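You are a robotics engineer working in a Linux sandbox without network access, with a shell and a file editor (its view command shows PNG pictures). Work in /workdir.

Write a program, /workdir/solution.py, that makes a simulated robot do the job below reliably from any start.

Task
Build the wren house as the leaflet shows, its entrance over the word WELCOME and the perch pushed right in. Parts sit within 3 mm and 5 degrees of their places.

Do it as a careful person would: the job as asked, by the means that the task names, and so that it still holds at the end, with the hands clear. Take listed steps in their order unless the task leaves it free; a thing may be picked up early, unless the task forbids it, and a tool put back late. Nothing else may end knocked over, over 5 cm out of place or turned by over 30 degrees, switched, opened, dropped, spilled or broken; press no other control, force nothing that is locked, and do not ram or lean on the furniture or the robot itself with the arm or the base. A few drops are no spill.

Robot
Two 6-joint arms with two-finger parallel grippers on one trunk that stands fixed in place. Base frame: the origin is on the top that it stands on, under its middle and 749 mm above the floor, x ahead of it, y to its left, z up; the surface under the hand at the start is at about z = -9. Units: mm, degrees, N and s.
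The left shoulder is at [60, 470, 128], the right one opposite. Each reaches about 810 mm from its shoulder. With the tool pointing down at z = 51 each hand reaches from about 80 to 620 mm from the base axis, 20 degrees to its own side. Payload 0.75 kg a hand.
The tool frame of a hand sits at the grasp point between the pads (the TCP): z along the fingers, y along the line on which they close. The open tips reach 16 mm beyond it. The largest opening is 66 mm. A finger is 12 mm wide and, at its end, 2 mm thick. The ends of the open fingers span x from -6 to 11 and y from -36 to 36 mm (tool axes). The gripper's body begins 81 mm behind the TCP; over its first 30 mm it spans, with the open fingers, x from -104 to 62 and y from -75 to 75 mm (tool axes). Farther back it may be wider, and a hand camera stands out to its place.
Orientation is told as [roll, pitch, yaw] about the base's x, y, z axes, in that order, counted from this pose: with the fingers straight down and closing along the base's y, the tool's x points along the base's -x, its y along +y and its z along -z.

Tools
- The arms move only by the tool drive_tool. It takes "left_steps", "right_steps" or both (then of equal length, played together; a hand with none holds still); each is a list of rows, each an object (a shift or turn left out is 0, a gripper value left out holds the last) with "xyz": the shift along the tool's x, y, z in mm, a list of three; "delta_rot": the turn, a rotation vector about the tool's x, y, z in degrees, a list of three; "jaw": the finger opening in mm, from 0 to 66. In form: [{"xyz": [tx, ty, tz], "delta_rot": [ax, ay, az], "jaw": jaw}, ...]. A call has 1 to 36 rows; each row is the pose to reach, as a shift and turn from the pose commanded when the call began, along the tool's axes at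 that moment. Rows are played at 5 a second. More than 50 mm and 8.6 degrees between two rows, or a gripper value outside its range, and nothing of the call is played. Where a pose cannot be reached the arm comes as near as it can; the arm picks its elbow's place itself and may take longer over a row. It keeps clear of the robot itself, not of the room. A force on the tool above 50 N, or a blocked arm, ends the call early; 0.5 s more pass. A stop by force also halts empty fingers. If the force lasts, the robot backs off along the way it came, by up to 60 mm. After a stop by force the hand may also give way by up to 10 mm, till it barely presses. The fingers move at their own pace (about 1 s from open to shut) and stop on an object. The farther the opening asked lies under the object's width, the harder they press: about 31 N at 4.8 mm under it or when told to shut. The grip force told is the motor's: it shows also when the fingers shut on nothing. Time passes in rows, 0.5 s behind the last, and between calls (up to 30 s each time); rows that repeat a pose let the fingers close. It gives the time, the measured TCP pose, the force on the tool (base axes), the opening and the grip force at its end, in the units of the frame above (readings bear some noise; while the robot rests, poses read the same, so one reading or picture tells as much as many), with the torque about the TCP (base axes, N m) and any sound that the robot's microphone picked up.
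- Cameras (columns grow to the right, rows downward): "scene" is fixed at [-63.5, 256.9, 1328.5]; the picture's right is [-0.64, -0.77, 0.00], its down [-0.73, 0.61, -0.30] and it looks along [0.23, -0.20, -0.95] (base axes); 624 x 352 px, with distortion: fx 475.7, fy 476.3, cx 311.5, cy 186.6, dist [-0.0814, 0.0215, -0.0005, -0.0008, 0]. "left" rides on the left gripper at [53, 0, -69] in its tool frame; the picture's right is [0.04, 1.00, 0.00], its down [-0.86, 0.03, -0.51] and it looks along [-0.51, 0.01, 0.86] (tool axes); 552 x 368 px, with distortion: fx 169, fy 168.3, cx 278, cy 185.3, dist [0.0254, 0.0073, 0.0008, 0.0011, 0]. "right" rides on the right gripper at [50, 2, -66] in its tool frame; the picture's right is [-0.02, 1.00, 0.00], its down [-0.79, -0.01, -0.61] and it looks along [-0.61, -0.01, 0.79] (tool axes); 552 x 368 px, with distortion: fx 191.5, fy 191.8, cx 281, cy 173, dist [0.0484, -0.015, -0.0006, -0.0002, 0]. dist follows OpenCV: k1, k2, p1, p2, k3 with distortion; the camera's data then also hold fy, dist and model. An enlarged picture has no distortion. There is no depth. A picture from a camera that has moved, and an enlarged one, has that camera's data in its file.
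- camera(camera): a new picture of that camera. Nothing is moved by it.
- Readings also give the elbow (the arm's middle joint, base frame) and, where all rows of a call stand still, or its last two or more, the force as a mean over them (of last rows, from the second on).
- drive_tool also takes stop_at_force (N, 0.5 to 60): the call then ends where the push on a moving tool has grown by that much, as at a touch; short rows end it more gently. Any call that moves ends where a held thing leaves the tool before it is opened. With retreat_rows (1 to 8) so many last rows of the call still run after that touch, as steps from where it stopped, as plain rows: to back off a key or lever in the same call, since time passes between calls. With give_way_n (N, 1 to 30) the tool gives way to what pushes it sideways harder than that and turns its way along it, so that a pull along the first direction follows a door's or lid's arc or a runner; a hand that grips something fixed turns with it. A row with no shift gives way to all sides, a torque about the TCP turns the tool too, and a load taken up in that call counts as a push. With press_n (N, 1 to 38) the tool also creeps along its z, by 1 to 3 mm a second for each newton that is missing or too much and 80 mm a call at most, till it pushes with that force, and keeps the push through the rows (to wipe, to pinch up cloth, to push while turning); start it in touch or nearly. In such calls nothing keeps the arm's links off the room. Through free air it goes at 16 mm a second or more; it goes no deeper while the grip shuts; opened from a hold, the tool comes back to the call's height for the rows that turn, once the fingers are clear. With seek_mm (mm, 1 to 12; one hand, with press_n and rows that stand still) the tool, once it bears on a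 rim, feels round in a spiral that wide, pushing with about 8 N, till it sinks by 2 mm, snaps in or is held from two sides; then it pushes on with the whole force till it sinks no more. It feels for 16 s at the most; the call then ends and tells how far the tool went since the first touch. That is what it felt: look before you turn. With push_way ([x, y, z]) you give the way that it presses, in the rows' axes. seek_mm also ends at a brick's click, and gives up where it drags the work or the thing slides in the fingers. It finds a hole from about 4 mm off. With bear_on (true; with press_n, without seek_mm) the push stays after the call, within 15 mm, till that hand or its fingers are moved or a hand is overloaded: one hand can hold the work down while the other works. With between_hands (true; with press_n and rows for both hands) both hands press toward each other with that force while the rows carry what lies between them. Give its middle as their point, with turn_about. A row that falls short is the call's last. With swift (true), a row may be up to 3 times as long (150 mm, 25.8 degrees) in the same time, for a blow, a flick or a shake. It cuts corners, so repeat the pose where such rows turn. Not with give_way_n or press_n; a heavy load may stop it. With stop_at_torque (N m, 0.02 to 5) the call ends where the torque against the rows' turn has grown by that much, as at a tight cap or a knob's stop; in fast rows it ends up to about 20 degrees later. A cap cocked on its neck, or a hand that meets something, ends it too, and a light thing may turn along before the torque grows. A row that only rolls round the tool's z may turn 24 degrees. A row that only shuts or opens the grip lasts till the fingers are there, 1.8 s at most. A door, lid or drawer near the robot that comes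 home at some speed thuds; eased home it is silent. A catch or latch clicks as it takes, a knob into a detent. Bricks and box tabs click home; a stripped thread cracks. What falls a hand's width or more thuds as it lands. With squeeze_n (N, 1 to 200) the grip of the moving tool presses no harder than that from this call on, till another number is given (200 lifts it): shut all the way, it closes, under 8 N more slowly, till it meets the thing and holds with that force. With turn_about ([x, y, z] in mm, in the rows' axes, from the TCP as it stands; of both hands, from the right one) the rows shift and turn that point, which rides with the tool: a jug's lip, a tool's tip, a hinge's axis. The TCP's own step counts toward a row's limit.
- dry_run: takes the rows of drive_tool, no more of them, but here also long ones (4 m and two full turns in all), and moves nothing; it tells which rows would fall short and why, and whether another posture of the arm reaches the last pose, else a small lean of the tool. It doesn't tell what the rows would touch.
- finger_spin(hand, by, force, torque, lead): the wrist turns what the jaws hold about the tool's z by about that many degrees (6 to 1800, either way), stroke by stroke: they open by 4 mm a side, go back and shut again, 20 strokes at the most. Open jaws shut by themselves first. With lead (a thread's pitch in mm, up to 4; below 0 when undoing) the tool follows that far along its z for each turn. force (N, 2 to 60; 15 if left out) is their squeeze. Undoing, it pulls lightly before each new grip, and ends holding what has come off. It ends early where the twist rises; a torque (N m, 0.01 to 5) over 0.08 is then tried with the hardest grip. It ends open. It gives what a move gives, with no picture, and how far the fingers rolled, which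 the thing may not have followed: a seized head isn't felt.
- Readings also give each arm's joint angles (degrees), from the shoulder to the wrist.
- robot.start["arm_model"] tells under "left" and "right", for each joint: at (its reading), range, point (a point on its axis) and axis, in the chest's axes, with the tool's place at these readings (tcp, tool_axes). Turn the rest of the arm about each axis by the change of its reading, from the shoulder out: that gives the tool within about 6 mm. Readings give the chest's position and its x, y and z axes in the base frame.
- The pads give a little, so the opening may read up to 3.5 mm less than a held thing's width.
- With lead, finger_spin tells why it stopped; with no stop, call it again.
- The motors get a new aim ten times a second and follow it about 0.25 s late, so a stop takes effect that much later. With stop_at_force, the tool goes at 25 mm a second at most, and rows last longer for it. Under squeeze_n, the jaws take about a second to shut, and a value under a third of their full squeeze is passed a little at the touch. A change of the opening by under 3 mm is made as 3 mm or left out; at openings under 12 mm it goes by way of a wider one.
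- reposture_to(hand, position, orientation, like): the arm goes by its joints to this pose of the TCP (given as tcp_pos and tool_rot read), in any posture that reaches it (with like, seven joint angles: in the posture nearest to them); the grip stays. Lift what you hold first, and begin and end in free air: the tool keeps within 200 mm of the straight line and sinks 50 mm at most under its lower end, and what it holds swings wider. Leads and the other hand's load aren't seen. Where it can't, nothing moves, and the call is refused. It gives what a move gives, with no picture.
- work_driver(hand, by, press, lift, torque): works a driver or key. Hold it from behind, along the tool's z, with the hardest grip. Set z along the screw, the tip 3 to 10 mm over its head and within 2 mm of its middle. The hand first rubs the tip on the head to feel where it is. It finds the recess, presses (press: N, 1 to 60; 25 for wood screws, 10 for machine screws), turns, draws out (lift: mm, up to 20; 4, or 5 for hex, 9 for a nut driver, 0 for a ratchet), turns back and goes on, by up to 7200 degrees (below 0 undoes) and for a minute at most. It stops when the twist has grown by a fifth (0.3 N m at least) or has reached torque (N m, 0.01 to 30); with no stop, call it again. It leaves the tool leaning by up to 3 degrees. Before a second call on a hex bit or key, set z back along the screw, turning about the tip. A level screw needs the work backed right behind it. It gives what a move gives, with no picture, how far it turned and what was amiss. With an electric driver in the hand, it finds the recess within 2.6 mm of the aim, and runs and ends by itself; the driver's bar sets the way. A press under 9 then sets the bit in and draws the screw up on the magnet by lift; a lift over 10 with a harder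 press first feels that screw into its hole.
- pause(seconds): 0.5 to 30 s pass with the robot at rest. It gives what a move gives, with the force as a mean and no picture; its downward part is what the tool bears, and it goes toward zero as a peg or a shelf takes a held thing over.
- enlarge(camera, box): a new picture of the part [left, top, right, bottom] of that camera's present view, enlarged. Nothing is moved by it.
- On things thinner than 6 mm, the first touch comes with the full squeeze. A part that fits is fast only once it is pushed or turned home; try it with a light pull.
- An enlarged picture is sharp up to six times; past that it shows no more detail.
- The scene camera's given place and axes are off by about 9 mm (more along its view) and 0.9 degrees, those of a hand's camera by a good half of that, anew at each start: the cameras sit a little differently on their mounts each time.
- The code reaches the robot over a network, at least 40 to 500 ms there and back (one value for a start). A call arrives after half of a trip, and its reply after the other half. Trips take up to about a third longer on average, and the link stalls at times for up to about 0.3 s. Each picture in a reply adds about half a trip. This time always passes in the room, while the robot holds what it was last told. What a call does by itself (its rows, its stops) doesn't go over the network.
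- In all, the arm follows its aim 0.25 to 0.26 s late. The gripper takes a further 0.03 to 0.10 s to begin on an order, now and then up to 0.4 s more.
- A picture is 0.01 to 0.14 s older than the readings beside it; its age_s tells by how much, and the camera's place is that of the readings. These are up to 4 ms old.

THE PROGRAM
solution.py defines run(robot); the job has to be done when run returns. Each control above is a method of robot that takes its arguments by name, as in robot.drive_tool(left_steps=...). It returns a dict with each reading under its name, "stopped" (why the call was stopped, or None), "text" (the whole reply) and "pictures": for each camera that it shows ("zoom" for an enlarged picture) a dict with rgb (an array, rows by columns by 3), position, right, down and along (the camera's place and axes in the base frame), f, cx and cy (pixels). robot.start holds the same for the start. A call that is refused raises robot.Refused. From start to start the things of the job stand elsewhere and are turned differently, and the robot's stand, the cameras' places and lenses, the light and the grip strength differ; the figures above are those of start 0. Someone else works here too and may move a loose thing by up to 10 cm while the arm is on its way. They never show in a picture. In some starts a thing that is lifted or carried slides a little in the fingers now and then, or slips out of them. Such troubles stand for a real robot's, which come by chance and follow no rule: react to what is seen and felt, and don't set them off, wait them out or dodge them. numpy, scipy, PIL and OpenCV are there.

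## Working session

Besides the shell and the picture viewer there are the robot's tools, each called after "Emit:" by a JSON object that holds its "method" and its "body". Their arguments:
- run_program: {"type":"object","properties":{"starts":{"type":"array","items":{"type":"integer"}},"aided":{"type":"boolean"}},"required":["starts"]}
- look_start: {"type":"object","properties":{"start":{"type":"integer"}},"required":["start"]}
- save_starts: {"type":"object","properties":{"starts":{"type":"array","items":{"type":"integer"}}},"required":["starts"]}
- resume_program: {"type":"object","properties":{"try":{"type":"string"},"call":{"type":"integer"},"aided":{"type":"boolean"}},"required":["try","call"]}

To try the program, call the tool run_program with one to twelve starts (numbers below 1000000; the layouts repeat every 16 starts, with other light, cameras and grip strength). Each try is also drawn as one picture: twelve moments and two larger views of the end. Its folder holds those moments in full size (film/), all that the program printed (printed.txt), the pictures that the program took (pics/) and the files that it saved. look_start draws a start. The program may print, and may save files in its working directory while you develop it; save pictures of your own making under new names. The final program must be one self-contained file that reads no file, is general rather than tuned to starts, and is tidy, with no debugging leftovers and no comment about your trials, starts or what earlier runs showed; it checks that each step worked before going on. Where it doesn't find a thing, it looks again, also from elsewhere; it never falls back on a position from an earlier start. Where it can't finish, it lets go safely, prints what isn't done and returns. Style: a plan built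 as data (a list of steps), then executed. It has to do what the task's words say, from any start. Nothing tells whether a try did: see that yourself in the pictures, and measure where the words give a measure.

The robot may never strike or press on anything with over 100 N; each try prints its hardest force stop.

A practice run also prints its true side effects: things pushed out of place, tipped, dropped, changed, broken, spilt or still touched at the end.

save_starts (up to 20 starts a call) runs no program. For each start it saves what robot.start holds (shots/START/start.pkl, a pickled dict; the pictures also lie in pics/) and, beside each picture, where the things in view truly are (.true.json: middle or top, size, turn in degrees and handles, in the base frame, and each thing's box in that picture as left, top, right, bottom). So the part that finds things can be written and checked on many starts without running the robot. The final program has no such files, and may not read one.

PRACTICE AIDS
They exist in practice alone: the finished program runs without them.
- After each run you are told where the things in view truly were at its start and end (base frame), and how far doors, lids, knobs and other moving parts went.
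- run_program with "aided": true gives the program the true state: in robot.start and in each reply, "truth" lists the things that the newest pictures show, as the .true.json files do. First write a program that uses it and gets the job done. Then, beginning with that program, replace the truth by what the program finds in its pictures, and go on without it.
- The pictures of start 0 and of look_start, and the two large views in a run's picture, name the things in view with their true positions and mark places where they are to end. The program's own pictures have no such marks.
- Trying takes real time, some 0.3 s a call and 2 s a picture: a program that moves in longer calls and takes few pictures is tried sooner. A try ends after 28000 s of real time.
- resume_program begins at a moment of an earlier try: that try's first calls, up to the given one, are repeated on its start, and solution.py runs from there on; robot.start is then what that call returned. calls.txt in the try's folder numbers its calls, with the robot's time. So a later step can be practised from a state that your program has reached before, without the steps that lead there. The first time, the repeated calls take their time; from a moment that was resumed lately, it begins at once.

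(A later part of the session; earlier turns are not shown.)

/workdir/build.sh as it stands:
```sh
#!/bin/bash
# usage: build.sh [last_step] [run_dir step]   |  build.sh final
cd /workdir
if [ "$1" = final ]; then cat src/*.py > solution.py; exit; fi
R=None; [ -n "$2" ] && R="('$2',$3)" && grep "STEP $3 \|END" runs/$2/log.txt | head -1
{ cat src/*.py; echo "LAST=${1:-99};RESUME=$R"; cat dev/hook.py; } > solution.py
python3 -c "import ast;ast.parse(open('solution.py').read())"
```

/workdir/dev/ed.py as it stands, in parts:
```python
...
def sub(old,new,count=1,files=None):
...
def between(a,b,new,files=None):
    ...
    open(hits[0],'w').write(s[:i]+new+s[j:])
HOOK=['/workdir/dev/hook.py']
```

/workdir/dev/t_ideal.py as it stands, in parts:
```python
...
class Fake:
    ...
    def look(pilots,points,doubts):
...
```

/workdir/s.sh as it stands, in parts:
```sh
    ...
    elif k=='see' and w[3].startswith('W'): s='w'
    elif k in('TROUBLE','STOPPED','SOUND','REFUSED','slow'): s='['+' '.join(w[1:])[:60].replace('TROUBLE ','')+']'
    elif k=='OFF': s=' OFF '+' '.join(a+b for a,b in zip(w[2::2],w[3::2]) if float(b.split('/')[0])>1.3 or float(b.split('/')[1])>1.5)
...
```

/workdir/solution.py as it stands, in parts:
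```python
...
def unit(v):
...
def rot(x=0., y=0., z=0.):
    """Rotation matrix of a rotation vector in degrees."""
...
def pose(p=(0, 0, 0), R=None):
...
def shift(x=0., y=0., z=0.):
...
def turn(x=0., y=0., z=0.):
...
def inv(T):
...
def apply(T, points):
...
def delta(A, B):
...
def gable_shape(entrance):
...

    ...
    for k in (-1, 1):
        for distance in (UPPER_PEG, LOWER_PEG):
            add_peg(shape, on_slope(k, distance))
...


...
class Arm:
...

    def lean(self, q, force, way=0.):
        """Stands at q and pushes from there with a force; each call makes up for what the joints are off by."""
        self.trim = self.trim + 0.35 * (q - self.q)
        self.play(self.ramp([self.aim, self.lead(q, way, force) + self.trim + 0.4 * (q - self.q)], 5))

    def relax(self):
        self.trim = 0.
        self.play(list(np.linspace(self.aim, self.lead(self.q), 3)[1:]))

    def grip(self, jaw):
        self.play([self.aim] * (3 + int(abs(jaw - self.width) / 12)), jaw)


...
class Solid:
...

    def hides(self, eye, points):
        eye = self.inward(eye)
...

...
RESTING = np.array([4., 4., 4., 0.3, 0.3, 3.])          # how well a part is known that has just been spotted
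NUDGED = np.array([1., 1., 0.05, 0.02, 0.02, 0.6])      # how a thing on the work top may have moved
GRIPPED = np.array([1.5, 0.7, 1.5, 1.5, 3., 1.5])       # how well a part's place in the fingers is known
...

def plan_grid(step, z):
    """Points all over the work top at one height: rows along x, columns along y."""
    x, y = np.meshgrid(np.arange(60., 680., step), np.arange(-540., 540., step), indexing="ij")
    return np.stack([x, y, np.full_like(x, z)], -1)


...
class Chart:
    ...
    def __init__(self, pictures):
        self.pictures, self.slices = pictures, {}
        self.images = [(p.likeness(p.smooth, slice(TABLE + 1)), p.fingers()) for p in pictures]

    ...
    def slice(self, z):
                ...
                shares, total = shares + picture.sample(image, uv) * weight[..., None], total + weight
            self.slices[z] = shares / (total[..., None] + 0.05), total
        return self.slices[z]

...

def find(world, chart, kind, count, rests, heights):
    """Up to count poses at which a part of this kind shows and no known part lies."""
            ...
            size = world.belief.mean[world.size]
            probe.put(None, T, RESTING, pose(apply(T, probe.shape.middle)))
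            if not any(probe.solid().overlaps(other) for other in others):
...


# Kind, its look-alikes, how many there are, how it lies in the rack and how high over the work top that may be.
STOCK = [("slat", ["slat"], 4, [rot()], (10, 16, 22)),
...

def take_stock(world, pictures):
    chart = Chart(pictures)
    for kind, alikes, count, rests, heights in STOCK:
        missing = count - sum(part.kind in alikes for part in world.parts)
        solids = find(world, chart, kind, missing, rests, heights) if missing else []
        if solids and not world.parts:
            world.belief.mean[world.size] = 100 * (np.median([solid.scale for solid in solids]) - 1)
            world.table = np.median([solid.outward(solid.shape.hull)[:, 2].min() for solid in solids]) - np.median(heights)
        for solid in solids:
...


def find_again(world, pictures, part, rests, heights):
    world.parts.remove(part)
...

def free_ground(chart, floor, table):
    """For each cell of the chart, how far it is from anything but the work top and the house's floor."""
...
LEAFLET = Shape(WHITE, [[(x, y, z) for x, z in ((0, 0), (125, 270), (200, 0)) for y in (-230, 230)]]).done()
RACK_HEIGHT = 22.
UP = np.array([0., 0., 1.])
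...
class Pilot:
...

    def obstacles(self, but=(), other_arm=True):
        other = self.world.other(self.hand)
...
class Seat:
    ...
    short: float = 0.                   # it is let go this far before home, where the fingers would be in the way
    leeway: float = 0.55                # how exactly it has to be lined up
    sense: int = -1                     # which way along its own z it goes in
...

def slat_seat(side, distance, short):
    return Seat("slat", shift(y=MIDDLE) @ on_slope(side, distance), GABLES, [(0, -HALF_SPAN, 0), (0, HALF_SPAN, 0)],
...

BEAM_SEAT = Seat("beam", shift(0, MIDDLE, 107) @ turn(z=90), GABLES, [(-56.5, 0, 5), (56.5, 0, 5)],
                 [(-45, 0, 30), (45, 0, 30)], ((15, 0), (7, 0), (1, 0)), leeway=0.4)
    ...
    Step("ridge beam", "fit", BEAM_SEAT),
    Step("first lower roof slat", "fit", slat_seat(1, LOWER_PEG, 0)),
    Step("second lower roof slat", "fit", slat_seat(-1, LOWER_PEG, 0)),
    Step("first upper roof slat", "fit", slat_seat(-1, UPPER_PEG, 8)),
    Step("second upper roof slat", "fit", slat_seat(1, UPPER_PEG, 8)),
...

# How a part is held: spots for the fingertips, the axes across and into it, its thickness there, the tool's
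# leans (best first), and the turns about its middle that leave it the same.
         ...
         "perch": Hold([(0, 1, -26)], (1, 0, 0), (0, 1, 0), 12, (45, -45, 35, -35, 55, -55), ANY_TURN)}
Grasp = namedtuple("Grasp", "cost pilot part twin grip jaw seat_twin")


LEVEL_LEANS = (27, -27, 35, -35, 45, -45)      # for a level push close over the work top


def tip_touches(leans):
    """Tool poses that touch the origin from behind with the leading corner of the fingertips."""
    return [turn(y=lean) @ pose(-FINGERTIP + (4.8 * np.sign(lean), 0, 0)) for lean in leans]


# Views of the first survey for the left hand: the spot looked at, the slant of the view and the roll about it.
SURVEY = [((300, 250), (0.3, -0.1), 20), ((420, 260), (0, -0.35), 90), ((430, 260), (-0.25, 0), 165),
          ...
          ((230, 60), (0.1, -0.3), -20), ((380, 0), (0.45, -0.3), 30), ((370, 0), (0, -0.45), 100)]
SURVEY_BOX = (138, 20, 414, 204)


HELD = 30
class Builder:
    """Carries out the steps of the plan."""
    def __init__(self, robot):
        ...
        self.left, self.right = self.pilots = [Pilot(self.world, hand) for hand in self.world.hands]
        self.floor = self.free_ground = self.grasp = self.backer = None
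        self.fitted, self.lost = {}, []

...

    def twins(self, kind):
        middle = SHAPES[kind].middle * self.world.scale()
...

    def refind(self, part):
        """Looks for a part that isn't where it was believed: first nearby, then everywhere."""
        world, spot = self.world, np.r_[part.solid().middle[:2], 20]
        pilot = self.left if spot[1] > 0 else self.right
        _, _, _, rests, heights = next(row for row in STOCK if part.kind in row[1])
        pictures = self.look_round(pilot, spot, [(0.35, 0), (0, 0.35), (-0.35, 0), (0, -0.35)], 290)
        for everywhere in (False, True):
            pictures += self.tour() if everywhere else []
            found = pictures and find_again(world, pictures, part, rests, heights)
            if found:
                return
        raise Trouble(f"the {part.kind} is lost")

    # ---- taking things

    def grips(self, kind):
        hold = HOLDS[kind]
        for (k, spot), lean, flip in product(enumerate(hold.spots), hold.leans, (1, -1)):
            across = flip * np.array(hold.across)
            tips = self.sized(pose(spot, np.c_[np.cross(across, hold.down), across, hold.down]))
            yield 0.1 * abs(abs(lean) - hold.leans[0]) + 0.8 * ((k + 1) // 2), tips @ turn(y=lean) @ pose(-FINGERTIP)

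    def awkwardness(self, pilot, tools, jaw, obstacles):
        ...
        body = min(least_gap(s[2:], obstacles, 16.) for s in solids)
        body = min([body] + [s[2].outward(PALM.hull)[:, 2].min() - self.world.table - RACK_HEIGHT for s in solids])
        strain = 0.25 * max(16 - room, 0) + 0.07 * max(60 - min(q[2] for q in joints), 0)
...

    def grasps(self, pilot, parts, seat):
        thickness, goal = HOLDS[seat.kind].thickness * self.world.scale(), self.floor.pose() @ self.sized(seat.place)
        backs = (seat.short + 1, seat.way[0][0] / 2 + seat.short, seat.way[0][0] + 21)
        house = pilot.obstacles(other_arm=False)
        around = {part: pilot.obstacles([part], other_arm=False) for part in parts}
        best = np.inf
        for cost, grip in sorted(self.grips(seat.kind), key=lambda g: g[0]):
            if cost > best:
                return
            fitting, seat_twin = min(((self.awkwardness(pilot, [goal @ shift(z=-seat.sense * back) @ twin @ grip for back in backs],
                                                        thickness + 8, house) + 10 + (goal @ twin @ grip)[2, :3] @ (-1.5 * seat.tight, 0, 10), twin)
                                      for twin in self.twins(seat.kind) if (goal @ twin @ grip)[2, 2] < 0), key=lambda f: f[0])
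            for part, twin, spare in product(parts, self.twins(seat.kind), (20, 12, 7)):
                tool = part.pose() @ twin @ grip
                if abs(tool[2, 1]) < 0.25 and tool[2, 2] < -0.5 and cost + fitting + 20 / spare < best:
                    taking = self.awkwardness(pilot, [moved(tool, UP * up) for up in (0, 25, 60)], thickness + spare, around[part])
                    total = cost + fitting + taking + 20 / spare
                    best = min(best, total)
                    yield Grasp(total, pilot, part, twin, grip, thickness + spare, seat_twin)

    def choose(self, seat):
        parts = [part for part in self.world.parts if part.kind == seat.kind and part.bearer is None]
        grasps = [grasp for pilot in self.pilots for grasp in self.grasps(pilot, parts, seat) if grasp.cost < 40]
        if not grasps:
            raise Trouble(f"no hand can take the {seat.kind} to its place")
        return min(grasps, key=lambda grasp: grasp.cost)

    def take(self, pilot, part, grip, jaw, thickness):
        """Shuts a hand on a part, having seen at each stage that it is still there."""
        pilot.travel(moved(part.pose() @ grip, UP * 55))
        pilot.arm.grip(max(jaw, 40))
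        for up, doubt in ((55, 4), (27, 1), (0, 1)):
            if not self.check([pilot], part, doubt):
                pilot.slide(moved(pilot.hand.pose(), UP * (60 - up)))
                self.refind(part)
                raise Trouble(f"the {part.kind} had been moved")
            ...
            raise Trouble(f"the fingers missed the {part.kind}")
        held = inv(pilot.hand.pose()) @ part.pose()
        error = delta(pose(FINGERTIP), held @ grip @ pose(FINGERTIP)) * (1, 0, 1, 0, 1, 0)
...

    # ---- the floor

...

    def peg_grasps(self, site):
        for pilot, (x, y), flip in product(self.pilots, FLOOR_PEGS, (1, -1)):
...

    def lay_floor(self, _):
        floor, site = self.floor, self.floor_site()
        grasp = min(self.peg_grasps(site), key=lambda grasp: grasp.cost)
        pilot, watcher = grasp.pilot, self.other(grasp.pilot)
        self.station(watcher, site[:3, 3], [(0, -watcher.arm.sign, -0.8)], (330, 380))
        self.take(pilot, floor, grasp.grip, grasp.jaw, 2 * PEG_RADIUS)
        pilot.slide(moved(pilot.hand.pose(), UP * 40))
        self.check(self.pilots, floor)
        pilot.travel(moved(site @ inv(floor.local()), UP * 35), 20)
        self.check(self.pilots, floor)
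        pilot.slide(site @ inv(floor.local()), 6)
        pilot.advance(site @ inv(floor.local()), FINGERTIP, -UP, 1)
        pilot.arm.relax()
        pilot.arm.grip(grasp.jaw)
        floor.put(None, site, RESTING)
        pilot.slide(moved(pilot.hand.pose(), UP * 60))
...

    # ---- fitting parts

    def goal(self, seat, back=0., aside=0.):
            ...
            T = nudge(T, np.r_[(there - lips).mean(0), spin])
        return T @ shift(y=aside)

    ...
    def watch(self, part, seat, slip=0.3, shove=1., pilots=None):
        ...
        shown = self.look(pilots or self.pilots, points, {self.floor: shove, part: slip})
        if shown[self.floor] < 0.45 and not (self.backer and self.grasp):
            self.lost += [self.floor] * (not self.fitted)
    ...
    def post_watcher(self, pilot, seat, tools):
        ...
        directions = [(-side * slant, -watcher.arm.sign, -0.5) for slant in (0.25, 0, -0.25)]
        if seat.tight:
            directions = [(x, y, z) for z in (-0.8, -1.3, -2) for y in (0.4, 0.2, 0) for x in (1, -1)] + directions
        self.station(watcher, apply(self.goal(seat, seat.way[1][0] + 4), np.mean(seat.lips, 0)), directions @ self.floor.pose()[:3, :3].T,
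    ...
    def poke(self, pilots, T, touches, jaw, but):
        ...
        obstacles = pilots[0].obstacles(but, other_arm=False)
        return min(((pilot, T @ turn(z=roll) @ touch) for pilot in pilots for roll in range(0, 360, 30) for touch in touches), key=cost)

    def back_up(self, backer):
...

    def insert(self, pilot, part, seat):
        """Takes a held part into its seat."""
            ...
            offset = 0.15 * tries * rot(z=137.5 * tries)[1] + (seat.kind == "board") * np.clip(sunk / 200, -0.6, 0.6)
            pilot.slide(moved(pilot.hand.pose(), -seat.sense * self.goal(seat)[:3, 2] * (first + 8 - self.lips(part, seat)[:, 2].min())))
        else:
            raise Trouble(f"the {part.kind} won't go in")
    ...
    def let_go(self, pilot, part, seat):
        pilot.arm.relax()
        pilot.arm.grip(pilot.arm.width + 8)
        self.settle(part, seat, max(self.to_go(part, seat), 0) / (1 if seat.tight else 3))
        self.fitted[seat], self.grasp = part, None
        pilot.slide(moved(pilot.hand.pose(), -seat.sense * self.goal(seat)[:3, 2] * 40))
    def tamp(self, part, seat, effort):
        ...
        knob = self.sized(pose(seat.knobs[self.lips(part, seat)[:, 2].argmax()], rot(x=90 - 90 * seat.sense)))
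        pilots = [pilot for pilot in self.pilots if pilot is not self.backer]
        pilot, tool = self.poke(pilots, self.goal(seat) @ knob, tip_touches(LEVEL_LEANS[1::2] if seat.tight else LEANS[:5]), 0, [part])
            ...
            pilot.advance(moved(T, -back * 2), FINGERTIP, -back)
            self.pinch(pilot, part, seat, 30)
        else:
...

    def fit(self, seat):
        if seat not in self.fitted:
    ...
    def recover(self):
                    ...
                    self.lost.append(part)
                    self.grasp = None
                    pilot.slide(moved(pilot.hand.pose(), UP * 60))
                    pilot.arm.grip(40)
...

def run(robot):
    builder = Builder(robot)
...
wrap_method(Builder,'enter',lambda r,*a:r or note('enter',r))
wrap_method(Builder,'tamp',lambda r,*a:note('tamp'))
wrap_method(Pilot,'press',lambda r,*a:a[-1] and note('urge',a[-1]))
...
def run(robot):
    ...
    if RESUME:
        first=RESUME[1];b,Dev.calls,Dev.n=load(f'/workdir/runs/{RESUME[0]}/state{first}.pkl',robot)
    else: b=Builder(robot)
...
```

View /workdir/pics/a.png

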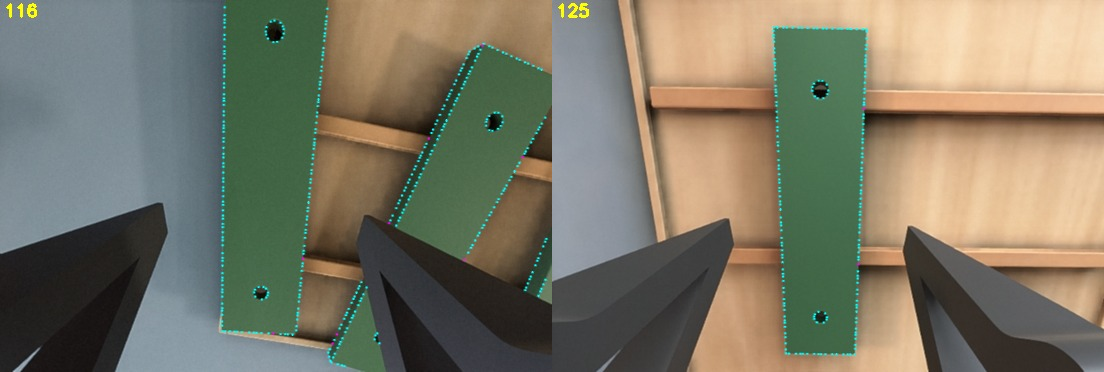

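View /workdir/runs/028_start8/film.png

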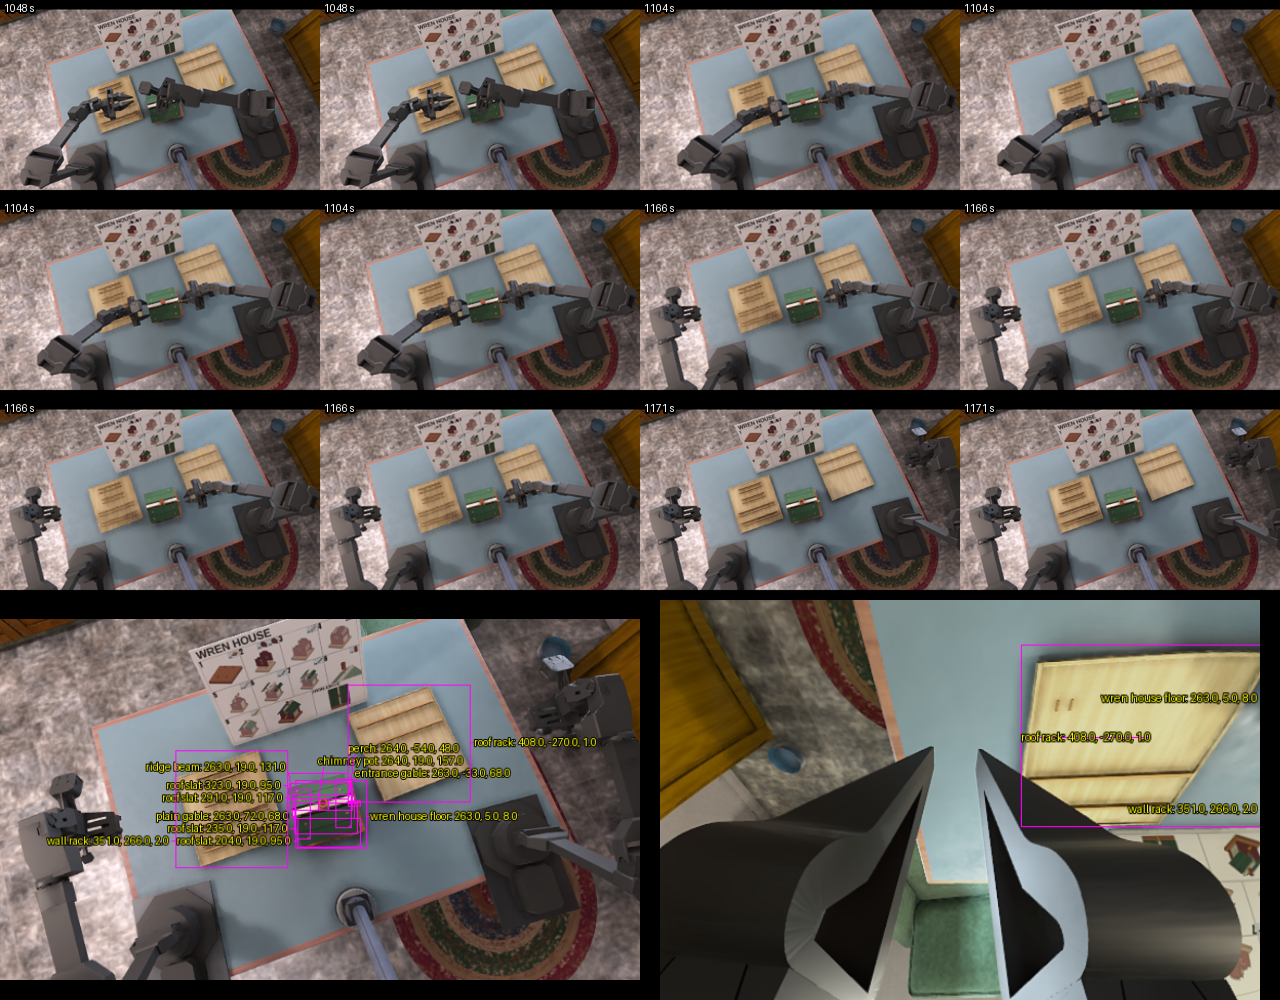

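```bash
cd /workdir && cat > /tmp/e.py <<'E'
import sys;sys.path.insert(0,'/workdir/dev')
from ed import *
# ---- arm
between('    def lean(self, q, force','    def grip','''    def lean(self, q, force, way=0.):
        """Stands at q and pushes from there with a force; each call makes up for more of what the joints are off by."""
        self.trim = self.trim + 0.35 * (q - self.q)
        self.play(self.ramp([self.aim, self.lead(q, way, force) + self.trim + 0.4 * (q - self.q)], 5))

    def relax(self, share=1.):
        """Lets up on what the arm presses, by this share."""
        self.trim = 0.
        self.play(self.ramp([self.aim, self.aim + share * (self.lead(self.q) - self.aim)], 12))

''')
# ---- seats
sub('''    leeway: float = 0.55 ''','''    tilt: float = 0.                    # and it is held turned by this much about its own y till then
    leeway: float = 0.55 ''')
between('def slat_seat','BEAM_SEAT','''def slat_seat(side, distance):
    upper = distance == UPPER_PEG
    return Seat("slat", shift(y=MIDDLE) @ on_slope(side, distance), GABLES, [(0, -HALF_SPAN, 0), (0, HALF_SPAN, 0)],
                [(0, -38, 9), (0, 38, 9)], short=8 * upper, tilt=-9 * side * upper)


''')
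sub('LOWER_PEG, 0)','LOWER_PEG)',2);sub('UPPER_PEG, 8)','UPPER_PEG)',2)
sub('return T @ shift(y=aside)','return T @ shift(y=aside) @ turn(y=seat.tilt * (back > 5))')
between('# How a part is held','Grasp = ','''# How a part is held: spots for the fingertips with their prices, the axes across and into it, its thickness
# there, the tool's leans (best first), and the turns about its middle that leave it the same.
Hold = namedtuple("Hold", "spots across down thickness leans twins")
LEANS, HALF_TURNS = (0, 10, -10, 20, -20, 30, -30, 40, -40), [rot(), rot(z=180), rot(x=180), rot(y=180)]
ANY_TURN = [rot(z=angle) for angle in range(0, 360, 30)]
GABLE_HOLD = Hold({(0, 0, 96): 0}, (0, 1, 0), (0, 0, -1), 16, LEANS, [rot()])
HOLDS = {"plain gable": GABLE_HOLD, "entrance gable": GABLE_HOLD,
         "board": Hold({(x, 0, 27): abs(x) / 11 for x in (0, 9, -9, 18, -18)}, (0, 1, 0), (0, 0, -1), 10, LEANS, HALF_TURNS),
         "beam": Hold({(0, 0, 15): 0}, (0, 1, 0), (0, 0, -1), 14, LEANS, HALF_TURNS[:2]),
         "slat": Hold({(0, y, z): abs(y) / 15 + z + 1.5 for y in (0, 12, -12) for z in (-1.5, 0.3, 2.8)}, (1, 0, 0), (0, 0, -1), 40,
                      LEANS, HALF_TURNS),
         "pot": Hold({(0, 0, 16): 0}, (0, 1, 0), (0, 0, -1), 23, LEANS, ANY_TURN),
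         "perch": Hold({(0, 1, -26): 0}, (1, 0, 0), (0, 1, 0), 12, (45, -45, 35, -35, 55, -55), ANY_TURN)}
''')
sub('for (k, spot), lean, flip in product(enumerate(hold.spots), hold.leans, (1, -1)):','for (spot, price), lean, flip in product(hold.spots.items(), hold.leans, (1, -1)):')
sub('+ 0.8 * ((k + 1) // 2), tips','+ price, tips')
between('    def grasps(self','    def take(','''    def grasps(self, pilot, parts, seat):
        """Ways for a hand to take one of the parts and put it into the seat, with their prices."""
        def at_seat(grip):
            tools = [self.goal(seat, back) @ grip for back in (seat.short + 1, seat.way[0][0] / 2 + seat.short, seat.way[0][0] + 21)]
            return self.awkwardness(pilot, tools, thickness + 5, house) + 10 + tools[0][2, :3] @ (-1.5 * seat.tight, 0, 10)

        def at_rest(part, tool, jaw):
            ground = min(part.solid().lowest(), self.world.table + TRAY_HEIGHT)
            scrape = ground + 0.5 - Solid(FINGERS[1], tool).lowest()
            failed = sum(sum(apart(tool, T)) < 12 for T in self.shunned)
            return self.awkwardness(pilot, [raised(tool, up) for up in (0, 25, 60)], jaw, around[part]) + 5 * max(scrape, 0) + 6 * failed

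        thickness, twins, best = HOLDS[seat.kind].thickness * self.world.scale(), self.twins(seat.kind), np.inf
        house, around = pilot.obstacles(parts, other_arm=False), {part: pilot.obstacles([part], other_arm=False) for part in parts}
        for cost, grip in sorted(self.grips(seat.kind), key=lambda g: g[0]):
            if cost > best:
                return
            fitting, seat_twin = min(((at_seat(twin @ grip), twin) for twin in twins if (self.goal(seat) @ twin @ grip)[2, 2] < 0),
                                     key=lambda f: f[0])
            for part, twin, spare in product(parts, twins, (20, 12, 7)):
                tool = part.pose() @ twin @ grip
                if abs(tool[2, 1]) < (0.27 if part.kind in ROUND else 0.7) and tool[2, 2] < -0.5 and cost + fitting + 20 / spare < best:
                    total = cost + fitting + 20 / spare + at_rest(part, tool, thickness + spare)
                    best = min(best, total)
                    yield Grasp(total, pilot, part, twin, grip, thickness + spare, seat_twin)

    def choose(self, seat):
        parts = [part for part in self.world.parts if part.kind == seat.kind and part.bearer is None]
        parts = [part for part in parts if least_gap([part.solid()], self.house(), 10.) < 10] or parts
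        grasps = [grasp for pilot in self.pilots for grasp in self.grasps(pilot, parts, seat) if grasp.cost < 60]
        if not grasps:
            raise Trouble(f"no hand can take the {seat.kind} to its place")
        return min(grasps, key=lambda grasp: grasp.cost)

''')
between('        pilot.travel(moved(part.pose() @ grip, UP * 55))','        held = inv(','''        if least_gap(pilot.hand.solids(pilot.joints(raised(part.pose() @ grip, 40)), jaw), self.other(pilot).solids(), 50.) < 50:
            self.stand_down()
            self.park(self.other(pilot))
        self.shunned.append(part.pose() @ grip)
        pilot.travel(raised(part.pose() @ grip, 55))
        pilot.arm.grip(max(jaw, 40))
        for up, doubt in ((55, 4), (27, 1), (0, 1)):
            before = part.pose()
            if not self.check([pilot], part, doubt):
                self.lost.append(part)
            if self.lost or sum(apart(before, part.pose())) > 4 + up / 5:
                pilot.slide(raised(pilot.hand.pose(), 60 - up))
                raise Trouble(f"the {part.kind} had been moved")
            if up == 55:
                pilot.arm.grip(jaw)
                pilot.slide(raised(part.pose() @ grip, 27))
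            elif up:
                tool = part.pose() @ grip
                back = unit(delta(tool, raised(tool, 1))[:3])
                pilot.approach(raised(tool, up), FINGERTIP, back, 0.3 + (jaw - thickness) / 25)
                pilot.advance(tool, FINGERTIP, -back, 3)
        pilot.arm.relax()
        pilot.arm.grip(0)
        if not -4 < pilot.arm.width - thickness < 2.5:
            self.lost.append(part)
            pilot.arm.grip(jaw)
            pilot.slide(raised(pilot.hand.pose(), 60))
            raise Trouble(f"the fingers missed the {part.kind}")
        self.shunned.pop()
''')
between('LEVEL_LEANS = ','def tip_touches','''LEVEL_LEANS = (27, -27, 35, -35, 45, -45)      # for a level push close over the work top


def raised(tool, by):
    """A tool pose shifted as nearly upward as the pads allow."""
    return moved(tool, by * unit(UP - tool[2, 1] * tool[:3, 1]))


''')
sub('''jaw seat_twin")


LEVEL''','''jaw seat_twin")
LEVEL''')
sub('RACK_HEIGHT = 22.','RACK_HEIGHT, TRAY_HEIGHT = 22., 5.5')
sub('''    def hides(self, eye''','''    def lowest(self):
        return self.outward(self.shape.hull)[:, 2].min()

    def hides(self, eye''')
sub('s[2].outward(PALM.hull)[:, 2].min()','s[2].lowest()')
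sub('solid.outward(solid.shape.hull)[:, 2].min()','solid.lowest()',2)
sub('''    def obstacles(self, but''','''    def solids(self):
        return self.hand.solids(self.arm.q, self.arm.width)

    def obstacles(self, but''')
sub('self.fitted, self.lost = {}, []','self.fitted, self.lost, self.shunned = {}, [], []')
sub('''    def twins(self, kind):''','''    def house(self):
        return [part.solid() for part in (self.floor, *self.fitted.values())]

    def twins(self, kind):''')
between('    def refind(self','    # ---- taking','''    def refind(self, part):
        """Looks for a part that isn't where it was believed: first nearby, then everywhere."""
        spot = np.r_[part.solid().middle[:2], 20]
        pilot = self.left if spot[1] > 0 else self.right
        self.stand_down()
        self.park(self.other(pilot))
        pictures = self.look_round(pilot, spot, [(0.35, 0), (0, 0.35), (-0.35, 0), (0, -0.35)], 290)
        for everywhere in (False, True):
            pictures += self.tour() if everywhere else []
            if pictures and find_again(self.world, pictures, part):
                return
        raise Trouble(f"the {part.kind} is lost")

''')
between('    # ---- the floor','    def peg_grasps','''    # ---- setting things down

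    def elbow_room(self, part, T):
        """How far a part that lay at T would be from the racks and whatever else was on the work top at first."""
        cells = ((apply(T, part.shape.skin * self.world.scale()) - PLAN_CORNER)[:, :2] / Chart.STEP).astype(int)
        return self.free_ground[tuple(np.clip(cells, 0, np.array(self.free_ground.shape) - 1).T)].min()

    def lower(self, pilot, part, site):
        """Carries a part to a pose on the work top and lets go of it there."""
        pilot.travel(moved(site @ inv(part.local()), UP * 35), 20)
        self.check(self.pilots, part)
        pilot.slide(site @ inv(part.local()), 6)
        pilot.advance(moved(site @ inv(part.local()), -UP), FINGERTIP, -UP)
        pilot.arm.relax()
        pilot.arm.grip(pilot.arm.width + 18)
        part.put(None, site, RESTING)
        self.grasp = None
        pilot.slide(raised(pilot.hand.pose(), 60))
        if not self.check(self.pilots, part):
            self.lost.append(part)
            raise Trouble(f"the {part.kind} didn't stay where it was put")

    def set_down(self, pilot, part):
        """Puts a held part on the nearest free spot of the work top."""
        obstacles, sites = pilot.obstacles(other_arm=False), []
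        for x, y, angle in product(range(130, 480, 30), range(-390, 391, 30), range(0, 360, 30)):
            solid = Solid(part.shape, pose((x, y, 0), rot(z=angle) @ RESTS[part.kind][0]), self.world.scale())
            site = moved(solid.T, UP * (self.world.table - solid.lowest()))
            if self.elbow_room(part, site) > 6:
                sites.append(site)
        for site in sorted(sites, key=lambda T: pilot.length(pilot.arm.q, pilot.hand.joints_for(T @ inv(part.local())))):
            tools = [raised(site @ inv(part.local()), up) for up in (0, 50)]
            if (least_gap([Solid(part.shape, site, self.world.scale())], obstacles, 25.) >= 25
                    and self.awkwardness(pilot, tools, pilot.arm.width + 18, obstacles) < 2):
                self.stand_down()
                self.park(self.other(pilot))
                return self.lower(pilot, part, site)
        raise Trouble(f"there is no room to put the {part.kind} down")

    def floor_site(self):
        def cost(T):
            return 0.15 * abs(T[0, 3] - 255) + 0.1 * abs(T[1, 3]) + 0.2 * abs(heading(T)) - min(self.elbow_room(self.floor, T), 20)

        z = self.world.table + FLOOR_THICKNESS * self.world.scale()
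        return min((pose((x, y, z), rot(z=angle)) for x in range(225, 340, 10) for y in range(-90, 91, 5)
                    for angle in range(-9, 10, 3)), key=cost)

''')
between('    def lay_floor','    # ---- fitting parts','''    def lay_floor(self, _):
        floor, site = self.floor, self.floor_site()
        for _ in range(3):
            if (np.array(apart(floor.pose(), site)) < (12, 6)).all() and floor.pose()[2, 2] > 0.9997:
                return
            grasp = min(self.peg_grasps(site), key=lambda grasp: grasp.cost)
            pilot, watcher = grasp.pilot, self.other(grasp.pilot)
            self.station(watcher, site[:3, 3], [(0, -watcher.arm.sign, -0.8)], (330, 380))
            self.take(pilot, floor, grasp.grip, grasp.jaw, 2 * PEG_RADIUS)
            pilot.slide(moved(pilot.hand.pose(), UP * 40))
            self.check(self.pilots, floor)
            self.lower(pilot, floor, site)
        raise Trouble("the floor didn't come to lie where it should")

''')
sub('''def plan_grid(step, z):''','''PLAN_CORNER = np.array([60., -540., 0.])


def plan_grid(step, z):''')
sub('np.arange(60., 680., step), np.arange(-540., 540., step)','np.arange(PLAN_CORNER[0], 680., step), np.arange(PLAN_CORNER[1], 540., step)')
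between('''            if seat.tight:
                self.pinch(pilot, part, seat, HELD)''','    def insert(','''            lips = self.lips(part, seat)
            if seat.tight and abs(lips[:, :2]).max() < 1.5:
                self.pinch(pilot, part, seat)
            elif self.to_go(part, seat) > back + 2.5 and self.slant(part, seat) < 2.5 and abs(lips[:, :2]).max() < 1.5:
                pilot.press(tool(max(self.to_go(part, seat) - 5, seat.short - 1), aside), axes, 1)
                self.watch(part, seat, 0.5, 2.)
            if self.to_go(part, seat) > back + 2.5 or self.slant(part, seat) > 3.5:
                return False
        return True

    def pinch(self, pilot, part, seat):
        """Both hands press toward each other, harder whenever the part stands still, till it is home or the fingers slip."""
        def tip():
            return apply(arm.fk(arm.q), FINGERTIP)

        arm, backer, axis = pilot.arm, self.backer.arm, seat.sense * self.goal(seat)[:3, 2]
        line, stand, knob = arm.fk(arm.q), backer.q, np.array(seat.knobs[0]) * self.world.scale()
        way = np.clip(np.linalg.solve(arm.jacobian(arm.q, tip()), np.r_[axis, 0, 0, 0]) / 0.03, -1, 1)
        force, most, reach = 4., HARDEST_PUSH, tip() @ axis + self.to_go(part, seat)
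        for _ in range(30):
            before, stray = self.to_go(part, seat), tip() - apply(line, FINGERTIP)
            line, on_rim = moved(line, axis * (axis @ stray)), before > TENON - 0.7 and force > 12
            if force > most or on_rim or tip() @ axis + before > reach + 14 or np.linalg.norm(np.cross(stray, axis)) > 7:
                break
            backer.lean(stand, -force * axis)
            arm.lean(arm.ik(line), force * axis, way)
            self.watch(part, seat, 1., 1., [pilot])
            if not pilot.load():
                off = apply(self.goal(seat, self.to_go(part, seat)), knob) - apply(part.pose(), knob)
                line = moved(line, tip() + off - apply(line, FINGERTIP))
            if self.to_go(part, seat) < 0.7:
                most = min(most, force + 2.5)
            force += 2.5 * (before - self.to_go(part, seat) < 1)
        for share in (0.35, 0.5, 1.):
            arm.relax(share)
            backer.relax(share)

''')
sub('HELD = 30\n','')
sub('SURVEY_BOX = (138, 20, 414, 204)\n','SURVEY_BOX = (138, 20, 414, 204)\nHARDEST_PUSH = 30.\n')
sub('self.pinch(pilot, part, seat, 30)','self.pinch(pilot, part, seat)')
sub('''            pilot.slide(moved(pilot.hand.pose(), -seat.sense * self.goal(seat)[:3, 2] * (first + 8 - self.lips(part, seat)[:, 2].min())))
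''','''            self.draw_out(pilot, part, seat)
''')
sub('''    def insert(self''','''    def draw_out(self, pilot, part, seat):
        lips = self.lips(part, seat)
        if abs(lips[:, :2]).max() < 25:
            way = max(seat.way[0][0] + 8 - lips[:, 2].min(), 0)
            pilot.slide(moved(pilot.hand.pose(), -seat.sense * self.goal(seat)[:3, 2] * way))

    def insert(self''')
sub('pilot.arm.grip(pilot.arm.width + 8)','pilot.arm.grip(pilot.arm.width + 7)')
sub('''        return min(((pilot, T @ turn(z=roll) @ touch) for pilot in pilots for roll in range(0, 360, 30) for touch in touches), key=cost)
''','''        best = min(((pilot, T @ turn(z=roll) @ touch) for pilot in pilots for roll in range(0, 360, 30) for touch in touches), key=cost)
        if cost(best) > 20:
            raise Trouble("there is no room for the fingers")
        return best
''')
between('    def fit(self, seat)','def run(robot)','''    def drive_home(self, seat):
        """Sees to it that a part that has been let go sits right down; one that won't counts as loose again."""
        part = self.fitted[seat]
        for effort in range(3):
            if self.to_go(part, seat) < (0.7 if seat.tight else 1.3) or abs(self.lips(part, seat)[:, :2]).max() > 4:
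                break
            self.tamp(part, seat, effort)
            self.settle(part, seat, self.to_go(part, seat) / 2)
            self.watch(part, seat, 0.3, 4.)
        if self.to_go(part, seat) > 2 or abs(self.lips(part, seat)[:, :2]).max() > 4:
            raise Trouble(f"the {part.kind} won't go home")

    def fit(self, seat):
        self.seat = seat
        if seat not in self.fitted:
            grasp = self.choose(seat)
            pilot, part = grasp.pilot, grasp.part
            self.take(pilot, part, grasp.twin @ grasp.grip, grasp.jaw, HOLDS[seat.kind].thickness * self.world.scale())
            part.put(pilot.hand, part.local() @ grasp.twin @ inv(grasp.seat_twin), GRIPPED, pose(FINGERTIP))
            pilot.slide(raised(pilot.hand.pose(), 45))
            self.insert(pilot, part, seat)
            self.let_go(pilot, part, seat)
            self.watch(part, seat, 0.3, 2.)
        self.drive_home(seat)
        self.seat = None

    def look_over(self, doubts, slant):
        """Looks at the house with both hands, from across its corners."""
        self.stand_down()
        for pilot in self.pilots:
            directions = [(slant * k, -pilot.arm.sign, z) for z in (-0.6, -1.2) for k in (1, 0.7, 0.4, 0)] @ self.floor.pose()[:3, :3].T
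            self.station(pilot, apply(self.floor.pose(), (0, MIDDLE, 70)), directions, (270, 320))
        return self.look(self.pilots, apply(self.floor.pose(), box(-85, 85, -100, 100, -10, 165)), doubts)

    def inspect(self, _):
        for slant in (0.7, -0.7):
            self.look_over({self.floor: 3}, slant)
        for seat, part in self.fitted.items():
            if self.to_go(part, seat) > 2 and part.kind not in WALLS:
                self.drive_home(seat)
            middle = pose(part.shape.middle)
            mm, degrees = apart(part.pose() @ middle, self.floor.pose() @ self.sized(seat.place) @ middle)
            if mm > 3 or degrees > 5:
                raise Trouble(f"the {part.kind} sits {mm:.1f} mm and {degrees:.1f} degrees off")

    # ---- when something has gone wrong

    def reckon(self, part, seat):
        """Finds out what has become of a part that was let go, or fell, near its seat."""
        self.fitted.pop(seat, None)
        self.settle(part, seat, 4)
        shown = self.look_over({self.floor: 3, part: 1}, -0.7 * np.sign(seat.place[0, 3] + 0.1))[part]
        if shown > 0.55 and abs(self.lips(part, seat)[:, :2]).max() < 2.5 and (seat.tight or seat not in self.reckoned):
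            self.fitted[seat] = part
        else:
            part.put(None, part.pose(), GRIPPED, pose(part.solid().middle))
            self.lost += [part] * bool(shown <= 0.55)
        self.reckoned.append(seat)

    def recover(self):
        """Frees the hands, and finds again what has left the fingers or its place."""
        seat, doubtful = self.seat, self.fitted.get(self.seat)
        for pilot in self.pilots:
            for part in pilot.load():
                pilot.arm.grip(0)
                if pilot.arm.width > 2.5:
                    if seat:
                        self.draw_out(pilot, part, seat)
                    self.set_down(pilot, part)
                    continue
                if seat and abs(self.lips(part, seat)[:, :2]).max() < 25:
                    self.settle(part, seat, 4)
                    doubtful = self.fitted[seat] = part
                else:
                    part.put(None, moved(part.pose(), UP * (self.world.table - part.solid().lowest())), RESTING)
                    self.lost.append(part)
                pilot.slide(raised(pilot.hand.pose(), 40))
                pilot.arm.grip(40)
        if doubtful:
            self.reckon(doubtful, seat)
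        while self.lost:
            self.refind(self.lost[-1])
            self.lost.pop()

    def carry_out(self, step):
        """Does a step, trying again after trouble; tells what stood in the way if it can't be done."""
        for _ in range(7):
            try:
                self.recover()
                return getattr(self, step.action)(step.seat)
            except (Trouble, self.world.robot.Refused) as trouble:
                obstacle = str(trouble)
        return obstacle

    def withdraw(self):
        for pilot in self.pilots:
            for part in pilot.load():
                with suppress(Trouble, self.world.robot.Refused):
                    self.set_down(pilot, part)
        for pilot in self.pilots:
            with suppress(Trouble, self.world.robot.Refused):
                self.stand_down()
                self.park(pilot)


''')
sub('self.floor = self.free_ground = self.grasp = self.backer = None','self.floor = self.free_ground = self.seat = self.backer = None')
sub('self.fitted, self.lost, self.shunned = {}, [], []','self.fitted, self.lost, self.shunned, self.reckoned = {}, [], [], []')
sub('''        self.grasp = None
''','')
sub('self.fitted[seat], self.grasp = part, None','self.fitted[seat] = part')
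sub('not (self.backer and self.grasp)','not self.backer')
# ---- survey
between('# Kind, its look-alikes','def take_stock','''# Kind, its look-alikes, how many there are, and how high over the work top it may lie in its rack.
STOCK = [("slat", ["slat"], 4, (10, 16, 22)), ("floor", ["floor"], 1, (-6, 0, 6)), ("plain gable", GABLES, 2, (1, 8)),
         ("beam", ["beam"], 1, (1, 8)), ("board", ["board"], 4, (1, 8)), ("pot", ["pot"], 1, (1, 8)), ("perch", ["perch"], 1, (1, 8))]

# The ways that a part can lie, the usual one first.
RESTS = {"floor": [rot()], "slat": [rot()], "board": [rot(), rot(x=90)], "perch": [rot(x=-90), rot(x=90)],
         **dict.fromkeys((*GABLES, "beam", "pot"), [rot(), rot(x=90), rot(x=-90)])}


''')
sub('for kind, alikes, count, rests, heights in STOCK:','for kind, alikes, count, heights in STOCK:')
sub('''        solids = find(world, chart, kind, missing, rests, heights) if missing else []
''','''        solids = find(world, chart, kind, missing, RESTS[kind][:3 if again or kind == "perch" else 1], heights) if missing else []
''')
sub('''def take_stock(world, pictures):
    chart = Chart(pictures)''','''def take_stock(world, pictures):
    chart, again = Chart(pictures), bool(world.parts)''')
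sub('def find(world, chart, kind, count, rests, heights):','def find(world, chart, kind, count, rests, heights, sigmas=RESTING):')
sub('probe.put(None, T, RESTING, pose(','probe.put(None, T, sigmas, pose(')
between('def find_again','def free_ground','''def find_again(world, pictures, part):
    world.parts.remove(part)
    chart = Chart(pictures)
    for known in world.parts:
        if known.shape.paint == part.shape.paint or known.kind != "floor":
            chart.blot(known.solid())
    solids = find(world, chart, part.kind, 1, RESTS[part.kind], (1, 7, 13, 19), FALLEN)
    world.parts.append(part)
    if solids:
        part.put(None, solids[0].T, FALLEN / 2, pose(solids[0].middle))
        world.see(pictures)
        if part.kind in ("floor", "perch", *GABLES):
            tell_apart(world, best_views(pictures, part.solid(), 8), part, [part.kind])
            part.loosen(FALLEN / 6)
            world.see(pictures)
    return bool(solids)


''')
sub('''NUDGED = np.array''','''FALLEN = np.array([4., 4., 4., 4., 4., 3.])             # and one that may lean on something
NUDGED = np.array''')
sub('self.images = [(p.likeness(p.smooth, slice(TABLE + 1)), p.fingers()) for p in pictures]','self.images = [((255 * p.likeness(p.smooth, slice(TABLE + 1)).clip(0, 1)).astype(np.uint8), p.fingers()) for p in pictures]')
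sub('self.slices[z] = shares / (total[..., None] + 0.05), total','self.slices[z] = shares / 255 / (total[..., None] + 0.05), total')
sub("b,Dev.calls,Dev.n=load(f'/workdir/runs/{RESUME[0]}/state{first}.pkl',robot)","b,Dev.calls,Dev.n=load(f'/workdir/runs/{RESUME[0]}/state{first}.pkl',robot);b.__dict__={**Builder(robot).__dict__,**b.__dict__}",files=HOOK)
sub("wrap_method(Builder,'tamp'","for _m in('set_down','reckon','refind'): wrap_method(Builder,_m,lambda r,b,p,*a,_m=_m:note('DID',_m,p.pose()[:3].ravel() if _m=='refind' else ''))\nwrap_method(Builder,'let_go',lambda *a:note('letgo'))\nwrap_method(Builder,'tamp'",files=HOOK)
E
python3 /tmp/e.py && sed -i "s/'REFUSED','slow')/'REFUSED','slow','DID')/" s.sh && ./build.sh && cat dev/t_ideal.py dev/t_plan.py; python3 -m pyflakes solution.py 2>&1 | head
```

```text
"ideal robot: python3 t_ideal.py run/stateK.pkl K"
from common import *
import traceback
class Fake:
    class Refused(Exception): pass
    def __init__(s,b): s.b=b;s.arms={p.arm.side:p.arm for p in b.pilots};s.n=0
    def reply(s,side,T,jaw=None):
        a=s.arms[side];aim=a.ik(T);q=a.q.copy();s.n+=1
        for _ in range(4): q=np.clip(a.q,aim-(a.lead(q,1)-q),aim-(a.lead(q,-1)-q))
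        T=a.fk(q);w=a.width if jaw is None else jaw
        if jaw==0: w=s.thick
        return {side+'_tcp_pos':T[:3,3],side+'_tool_rot':Rotation.from_matrix(T[:3,:3]@np.diag([-1.,1,-1])).as_euler('xyz',degrees=True),side+'_gripper_width':w,side+'_joint angles':[0]*7}
    def drive_tool(s,**kw):
        (k,rows),=kw.items();side=k[:-6];a=s.arms[side]
        return s.reply(side,a.fk(a.aim)@pose(rows[-1]['xyz'],rot(*rows[-1]['delta_rot'])),rows[0].get('jaw'))
    def reposture_to(s,hand,position,orientation,like): return s.reply(hand,hand_pose(position,orientation))
def ideal(b,first,verbose=True):
    r=Fake(b);b.world.robot=r
    for k,v in dict(backer=None,lost=[]).items(): b.__dict__.setdefault(k,v)
    for a in r.arms.values(): a.robot=r
    state={'tamped':False}
    def look(pilots,points,doubts):
        for s,p in b.fitted.items():
            if not s.tight or state['tamped']: p.put(b.floor,b.sized(s.place),SEATED)
        return defaultdict(lambda:1.)
    b.look=look;tamp=b.tamp;poke=b.poke;choose=b.choose;out=[]
    def t(*a): tamp(*a);state['tamped']=True
    def pk(pilots,T,touches,jaw,but):
        p,tool=poke(pilots,T,touches,jaw,but);out.append(f"poke:{p.arm.side[0]}{b.awkwardness(p,[tool],jaw,p.obstacles(but,False)):.0f}z{tool[:3,2].round(1)}");return p,tool
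    def ch(*a):
        g=choose(*a);out.append(f'{g.pilot.arm.side[0]}{g.cost:.0f}');return g
    b.tamp,b.poke,b.choose=t,pk,ch
    for k,step in list(enumerate(PLAN))[first:]:
        r.thick=(HOLDS[step.seat.kind].thickness*b.world.scale() if step.seat else 6)-1
        try: getattr(b,step.action)(step.seat)
        except Trouble as e: out.append(f'TROUBLE {k} {e} {[f.name for f in traceback.extract_tb(e.__traceback__)][1:]}');break
    else:
        for p in b.pilots: b.park(p)
    print(' '.join(dict.fromkeys(out) if 0 else out),'calls',r.n,flush=True)
if __name__=='__main__':
    for f in sys.argv[2:]: ideal(load(f'{f}/state{sys.argv[1]}.pkl'),int(sys.argv[1]))
from common import *
def job(n):
    t=time.time();b=Builder(fakerobot(n));w=b.world;V=sum(survey_pics(w,n),[]);b.tour=lambda:V;b.survey(None)
    site=b.floor_site();g=min(b.peg_grasps(site),key=lambda g:g.cost)
    out=f'{n} site {site[:2,3]} {heading(site):.0f} leaf {[f.T[:2,3].round() for f in w.fixtures[1:]]} {g.pilot.arm.side[0]}{g.cost:.0f} |'
    b.floor.put(None,site,RESTING);t=time.time()
    for st in PLAN[2:]:
        try: g=b.choose(st.seat)
        except Trouble: out+=' FAIL';continue
        lean=np.degrees(np.arccos(np.clip(g.grip[:3,2]@HOLDS[st.seat.kind].down,-1,1)))
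        out+=f' {g.pilot.arm.side[0]}{g.cost:.0f}/{lean:.0f}';g.part.put(b.floor,b.sized(st.seat.place),SEATED)
    return out+f' {time.time()-t:.0f}s',np.clip(b.free_ground*4+100,0,255).astype(np.uint8)[::-1,::-1]
from multiprocessing import Pool
R=Pool(2).map(job,range(12))
for r in R:print(r[0])
tile([r[1] for r in R],'a',4,.7)
python3.13: No module named pyflakes
```

```bash
cd /workdir && cat > /tmp/e.py <<'E'
import sys;sys.path.insert(0,'/workdir/dev')
from ed import *
between('        self.fitted.pop(seat, None)','    def recover','''        self.settle(part, seat, 4)
        shows = self.look_over({self.floor: 3, part: 1}, -0.7 * np.sign(seat.place[0, 3] + 0.1))[part] > 0.55
        stuck = seat in self.reckoned and self.to_go(part, seat) > 2 and not seat.tight
        self.reckoned.append(seat)
        if not shows or stuck or abs(self.lips(part, seat)[:, :2]).max() > 2.5:
            del self.fitted[seat]
            part.put(None, part.pose(), GRIPPED, pose(part.solid().middle))
            self.lost += [] if shows else [part]

''')
sub("g.part.put(b.floor,b.sized(st.seat.place),SEATED)","g.part.put(b.floor,b.sized(st.seat.place),SEATED);b.fitted[st.seat]=g.part;out+=f'z{apply(g.grip,FINGERTIP)[2]:.0f}'*(st.seat.kind=='slat')",files=['/workdir/dev/t_plan.py'])
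sub(" leaf {[f.T[:2,3].round() for f in w.fixtures[1:]]}","",files=['/workdir/dev/t_plan.py'])
sub("dict(backer=None,lost=[])","dict(backer=None,lost=[],shunned=[],reckoned=[],seat=None)",files=['/workdir/dev/t_ideal.py'])
E
python3 /tmp/e.py; cd dev; time python3 t_plan.py
```

```text
multiprocessing.pool.RemoteTraceback: 
"""
Traceback (most recent call last):
  File "/workdir/dev/t_plan.py", line 8, in job
    try: g=b.choose(st.seat)
           ~~~~~~~~^^^^^^^^^
  File "/workdir/src/h_job.py", line 245, in choose
    parts = [part for part in self.world.parts if part.kind == seat.kind and part.bearer is None]
                                                               ^^^^^^^^^
AttributeError: 'NoneType' object has no attribute 'kind'
"""

The above exception was the direct cause of the following exception:

Traceback (most recent call last):
  File "/workdir/dev/t_plan.py", line 14, in <module>
    R=Pool(2).map(job,range(12))
AttributeError: 'NoneType' object has no attribute 'kind'

real	3m7.750s
user	5m57.251s
sys	0m3.611s
```

```bash
cd /workdir/dev && sed -i 's/PLAN\[2:\]/PLAN[2:-1]/; s/.map(job,range(12))/.map(job,[0,2,7,9,10,11],1)/; s/'"'a',4"'/'"'a',3"'/' t_plan.py && time python3 t_plan.py; time python3 t_ideal.py 1 024_start9 024_start3
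```

```text
0 site [255. -10.] 0 r12 | l4/0 l4/10 l5/10 l6/10 l1/0 l2/0 r2/0 r6/20z-2 r7/20z-2 r6/0z0 r8/10z0 r2/10 r5/35 25s
2 site [255. -30.] 0 r11 | l1/0 l8/30 l7/10 l7/0 l2/0 l3/10 r1/0 r6/20z-2 r6/20z-2 r6/0z0 r8/10z0 r2/0 r5/35 23s
7 site [255. -20.] 0 r11 | l1/0 l11/20 l8/0 l8/0 l1/0 l3/10 r2/0 r8/20z-2 r7/30z-2 r6/0z0 r8/10z0 r2/10 FAIL 24s
9 site [255.  15.] 0 l12 | l1/0 l2/0 l7/0 l7/0 l1/0 l1/0 r3/10 r8/30z-2 r9/30z-2 r5/0z0 r10/20z0 r4/20 r11/35 26s
10 site [255.  35.] 0 r11 | l1/0 l1/0 l5/10 l5/10 l1/0 l1/0 r3/10 r8/30z-2 r10/30z-2 r6/0z0 r11/20z0 r4/20 r5/35 23s
11 site [255.   0.] 0 r12 | l1/0 l3/10 l6/10 l6/10 l1/0 l2/0 r2/10 r7/20z-2 r9/20z-2 r7/0z0 r9/10z0 r3/10 r5/35 23s
l1 l2 l7 l7 l1 l1 r3 r8 r9 r5 r10 r4 r7 poke:l2z[-0.  -0.9 -0.5] calls 484
l1 l2 l7 l7 l1 l2 r3 r9 r11 r5 r10 r3 r5 poke:l1z[-0.  -0.8 -0.6] calls 413
real	2m55.328s
user	5m39.450s
sys	0m3.719s

real	1m29.382s
user	1m29.155s
sys	0m0.072s
```

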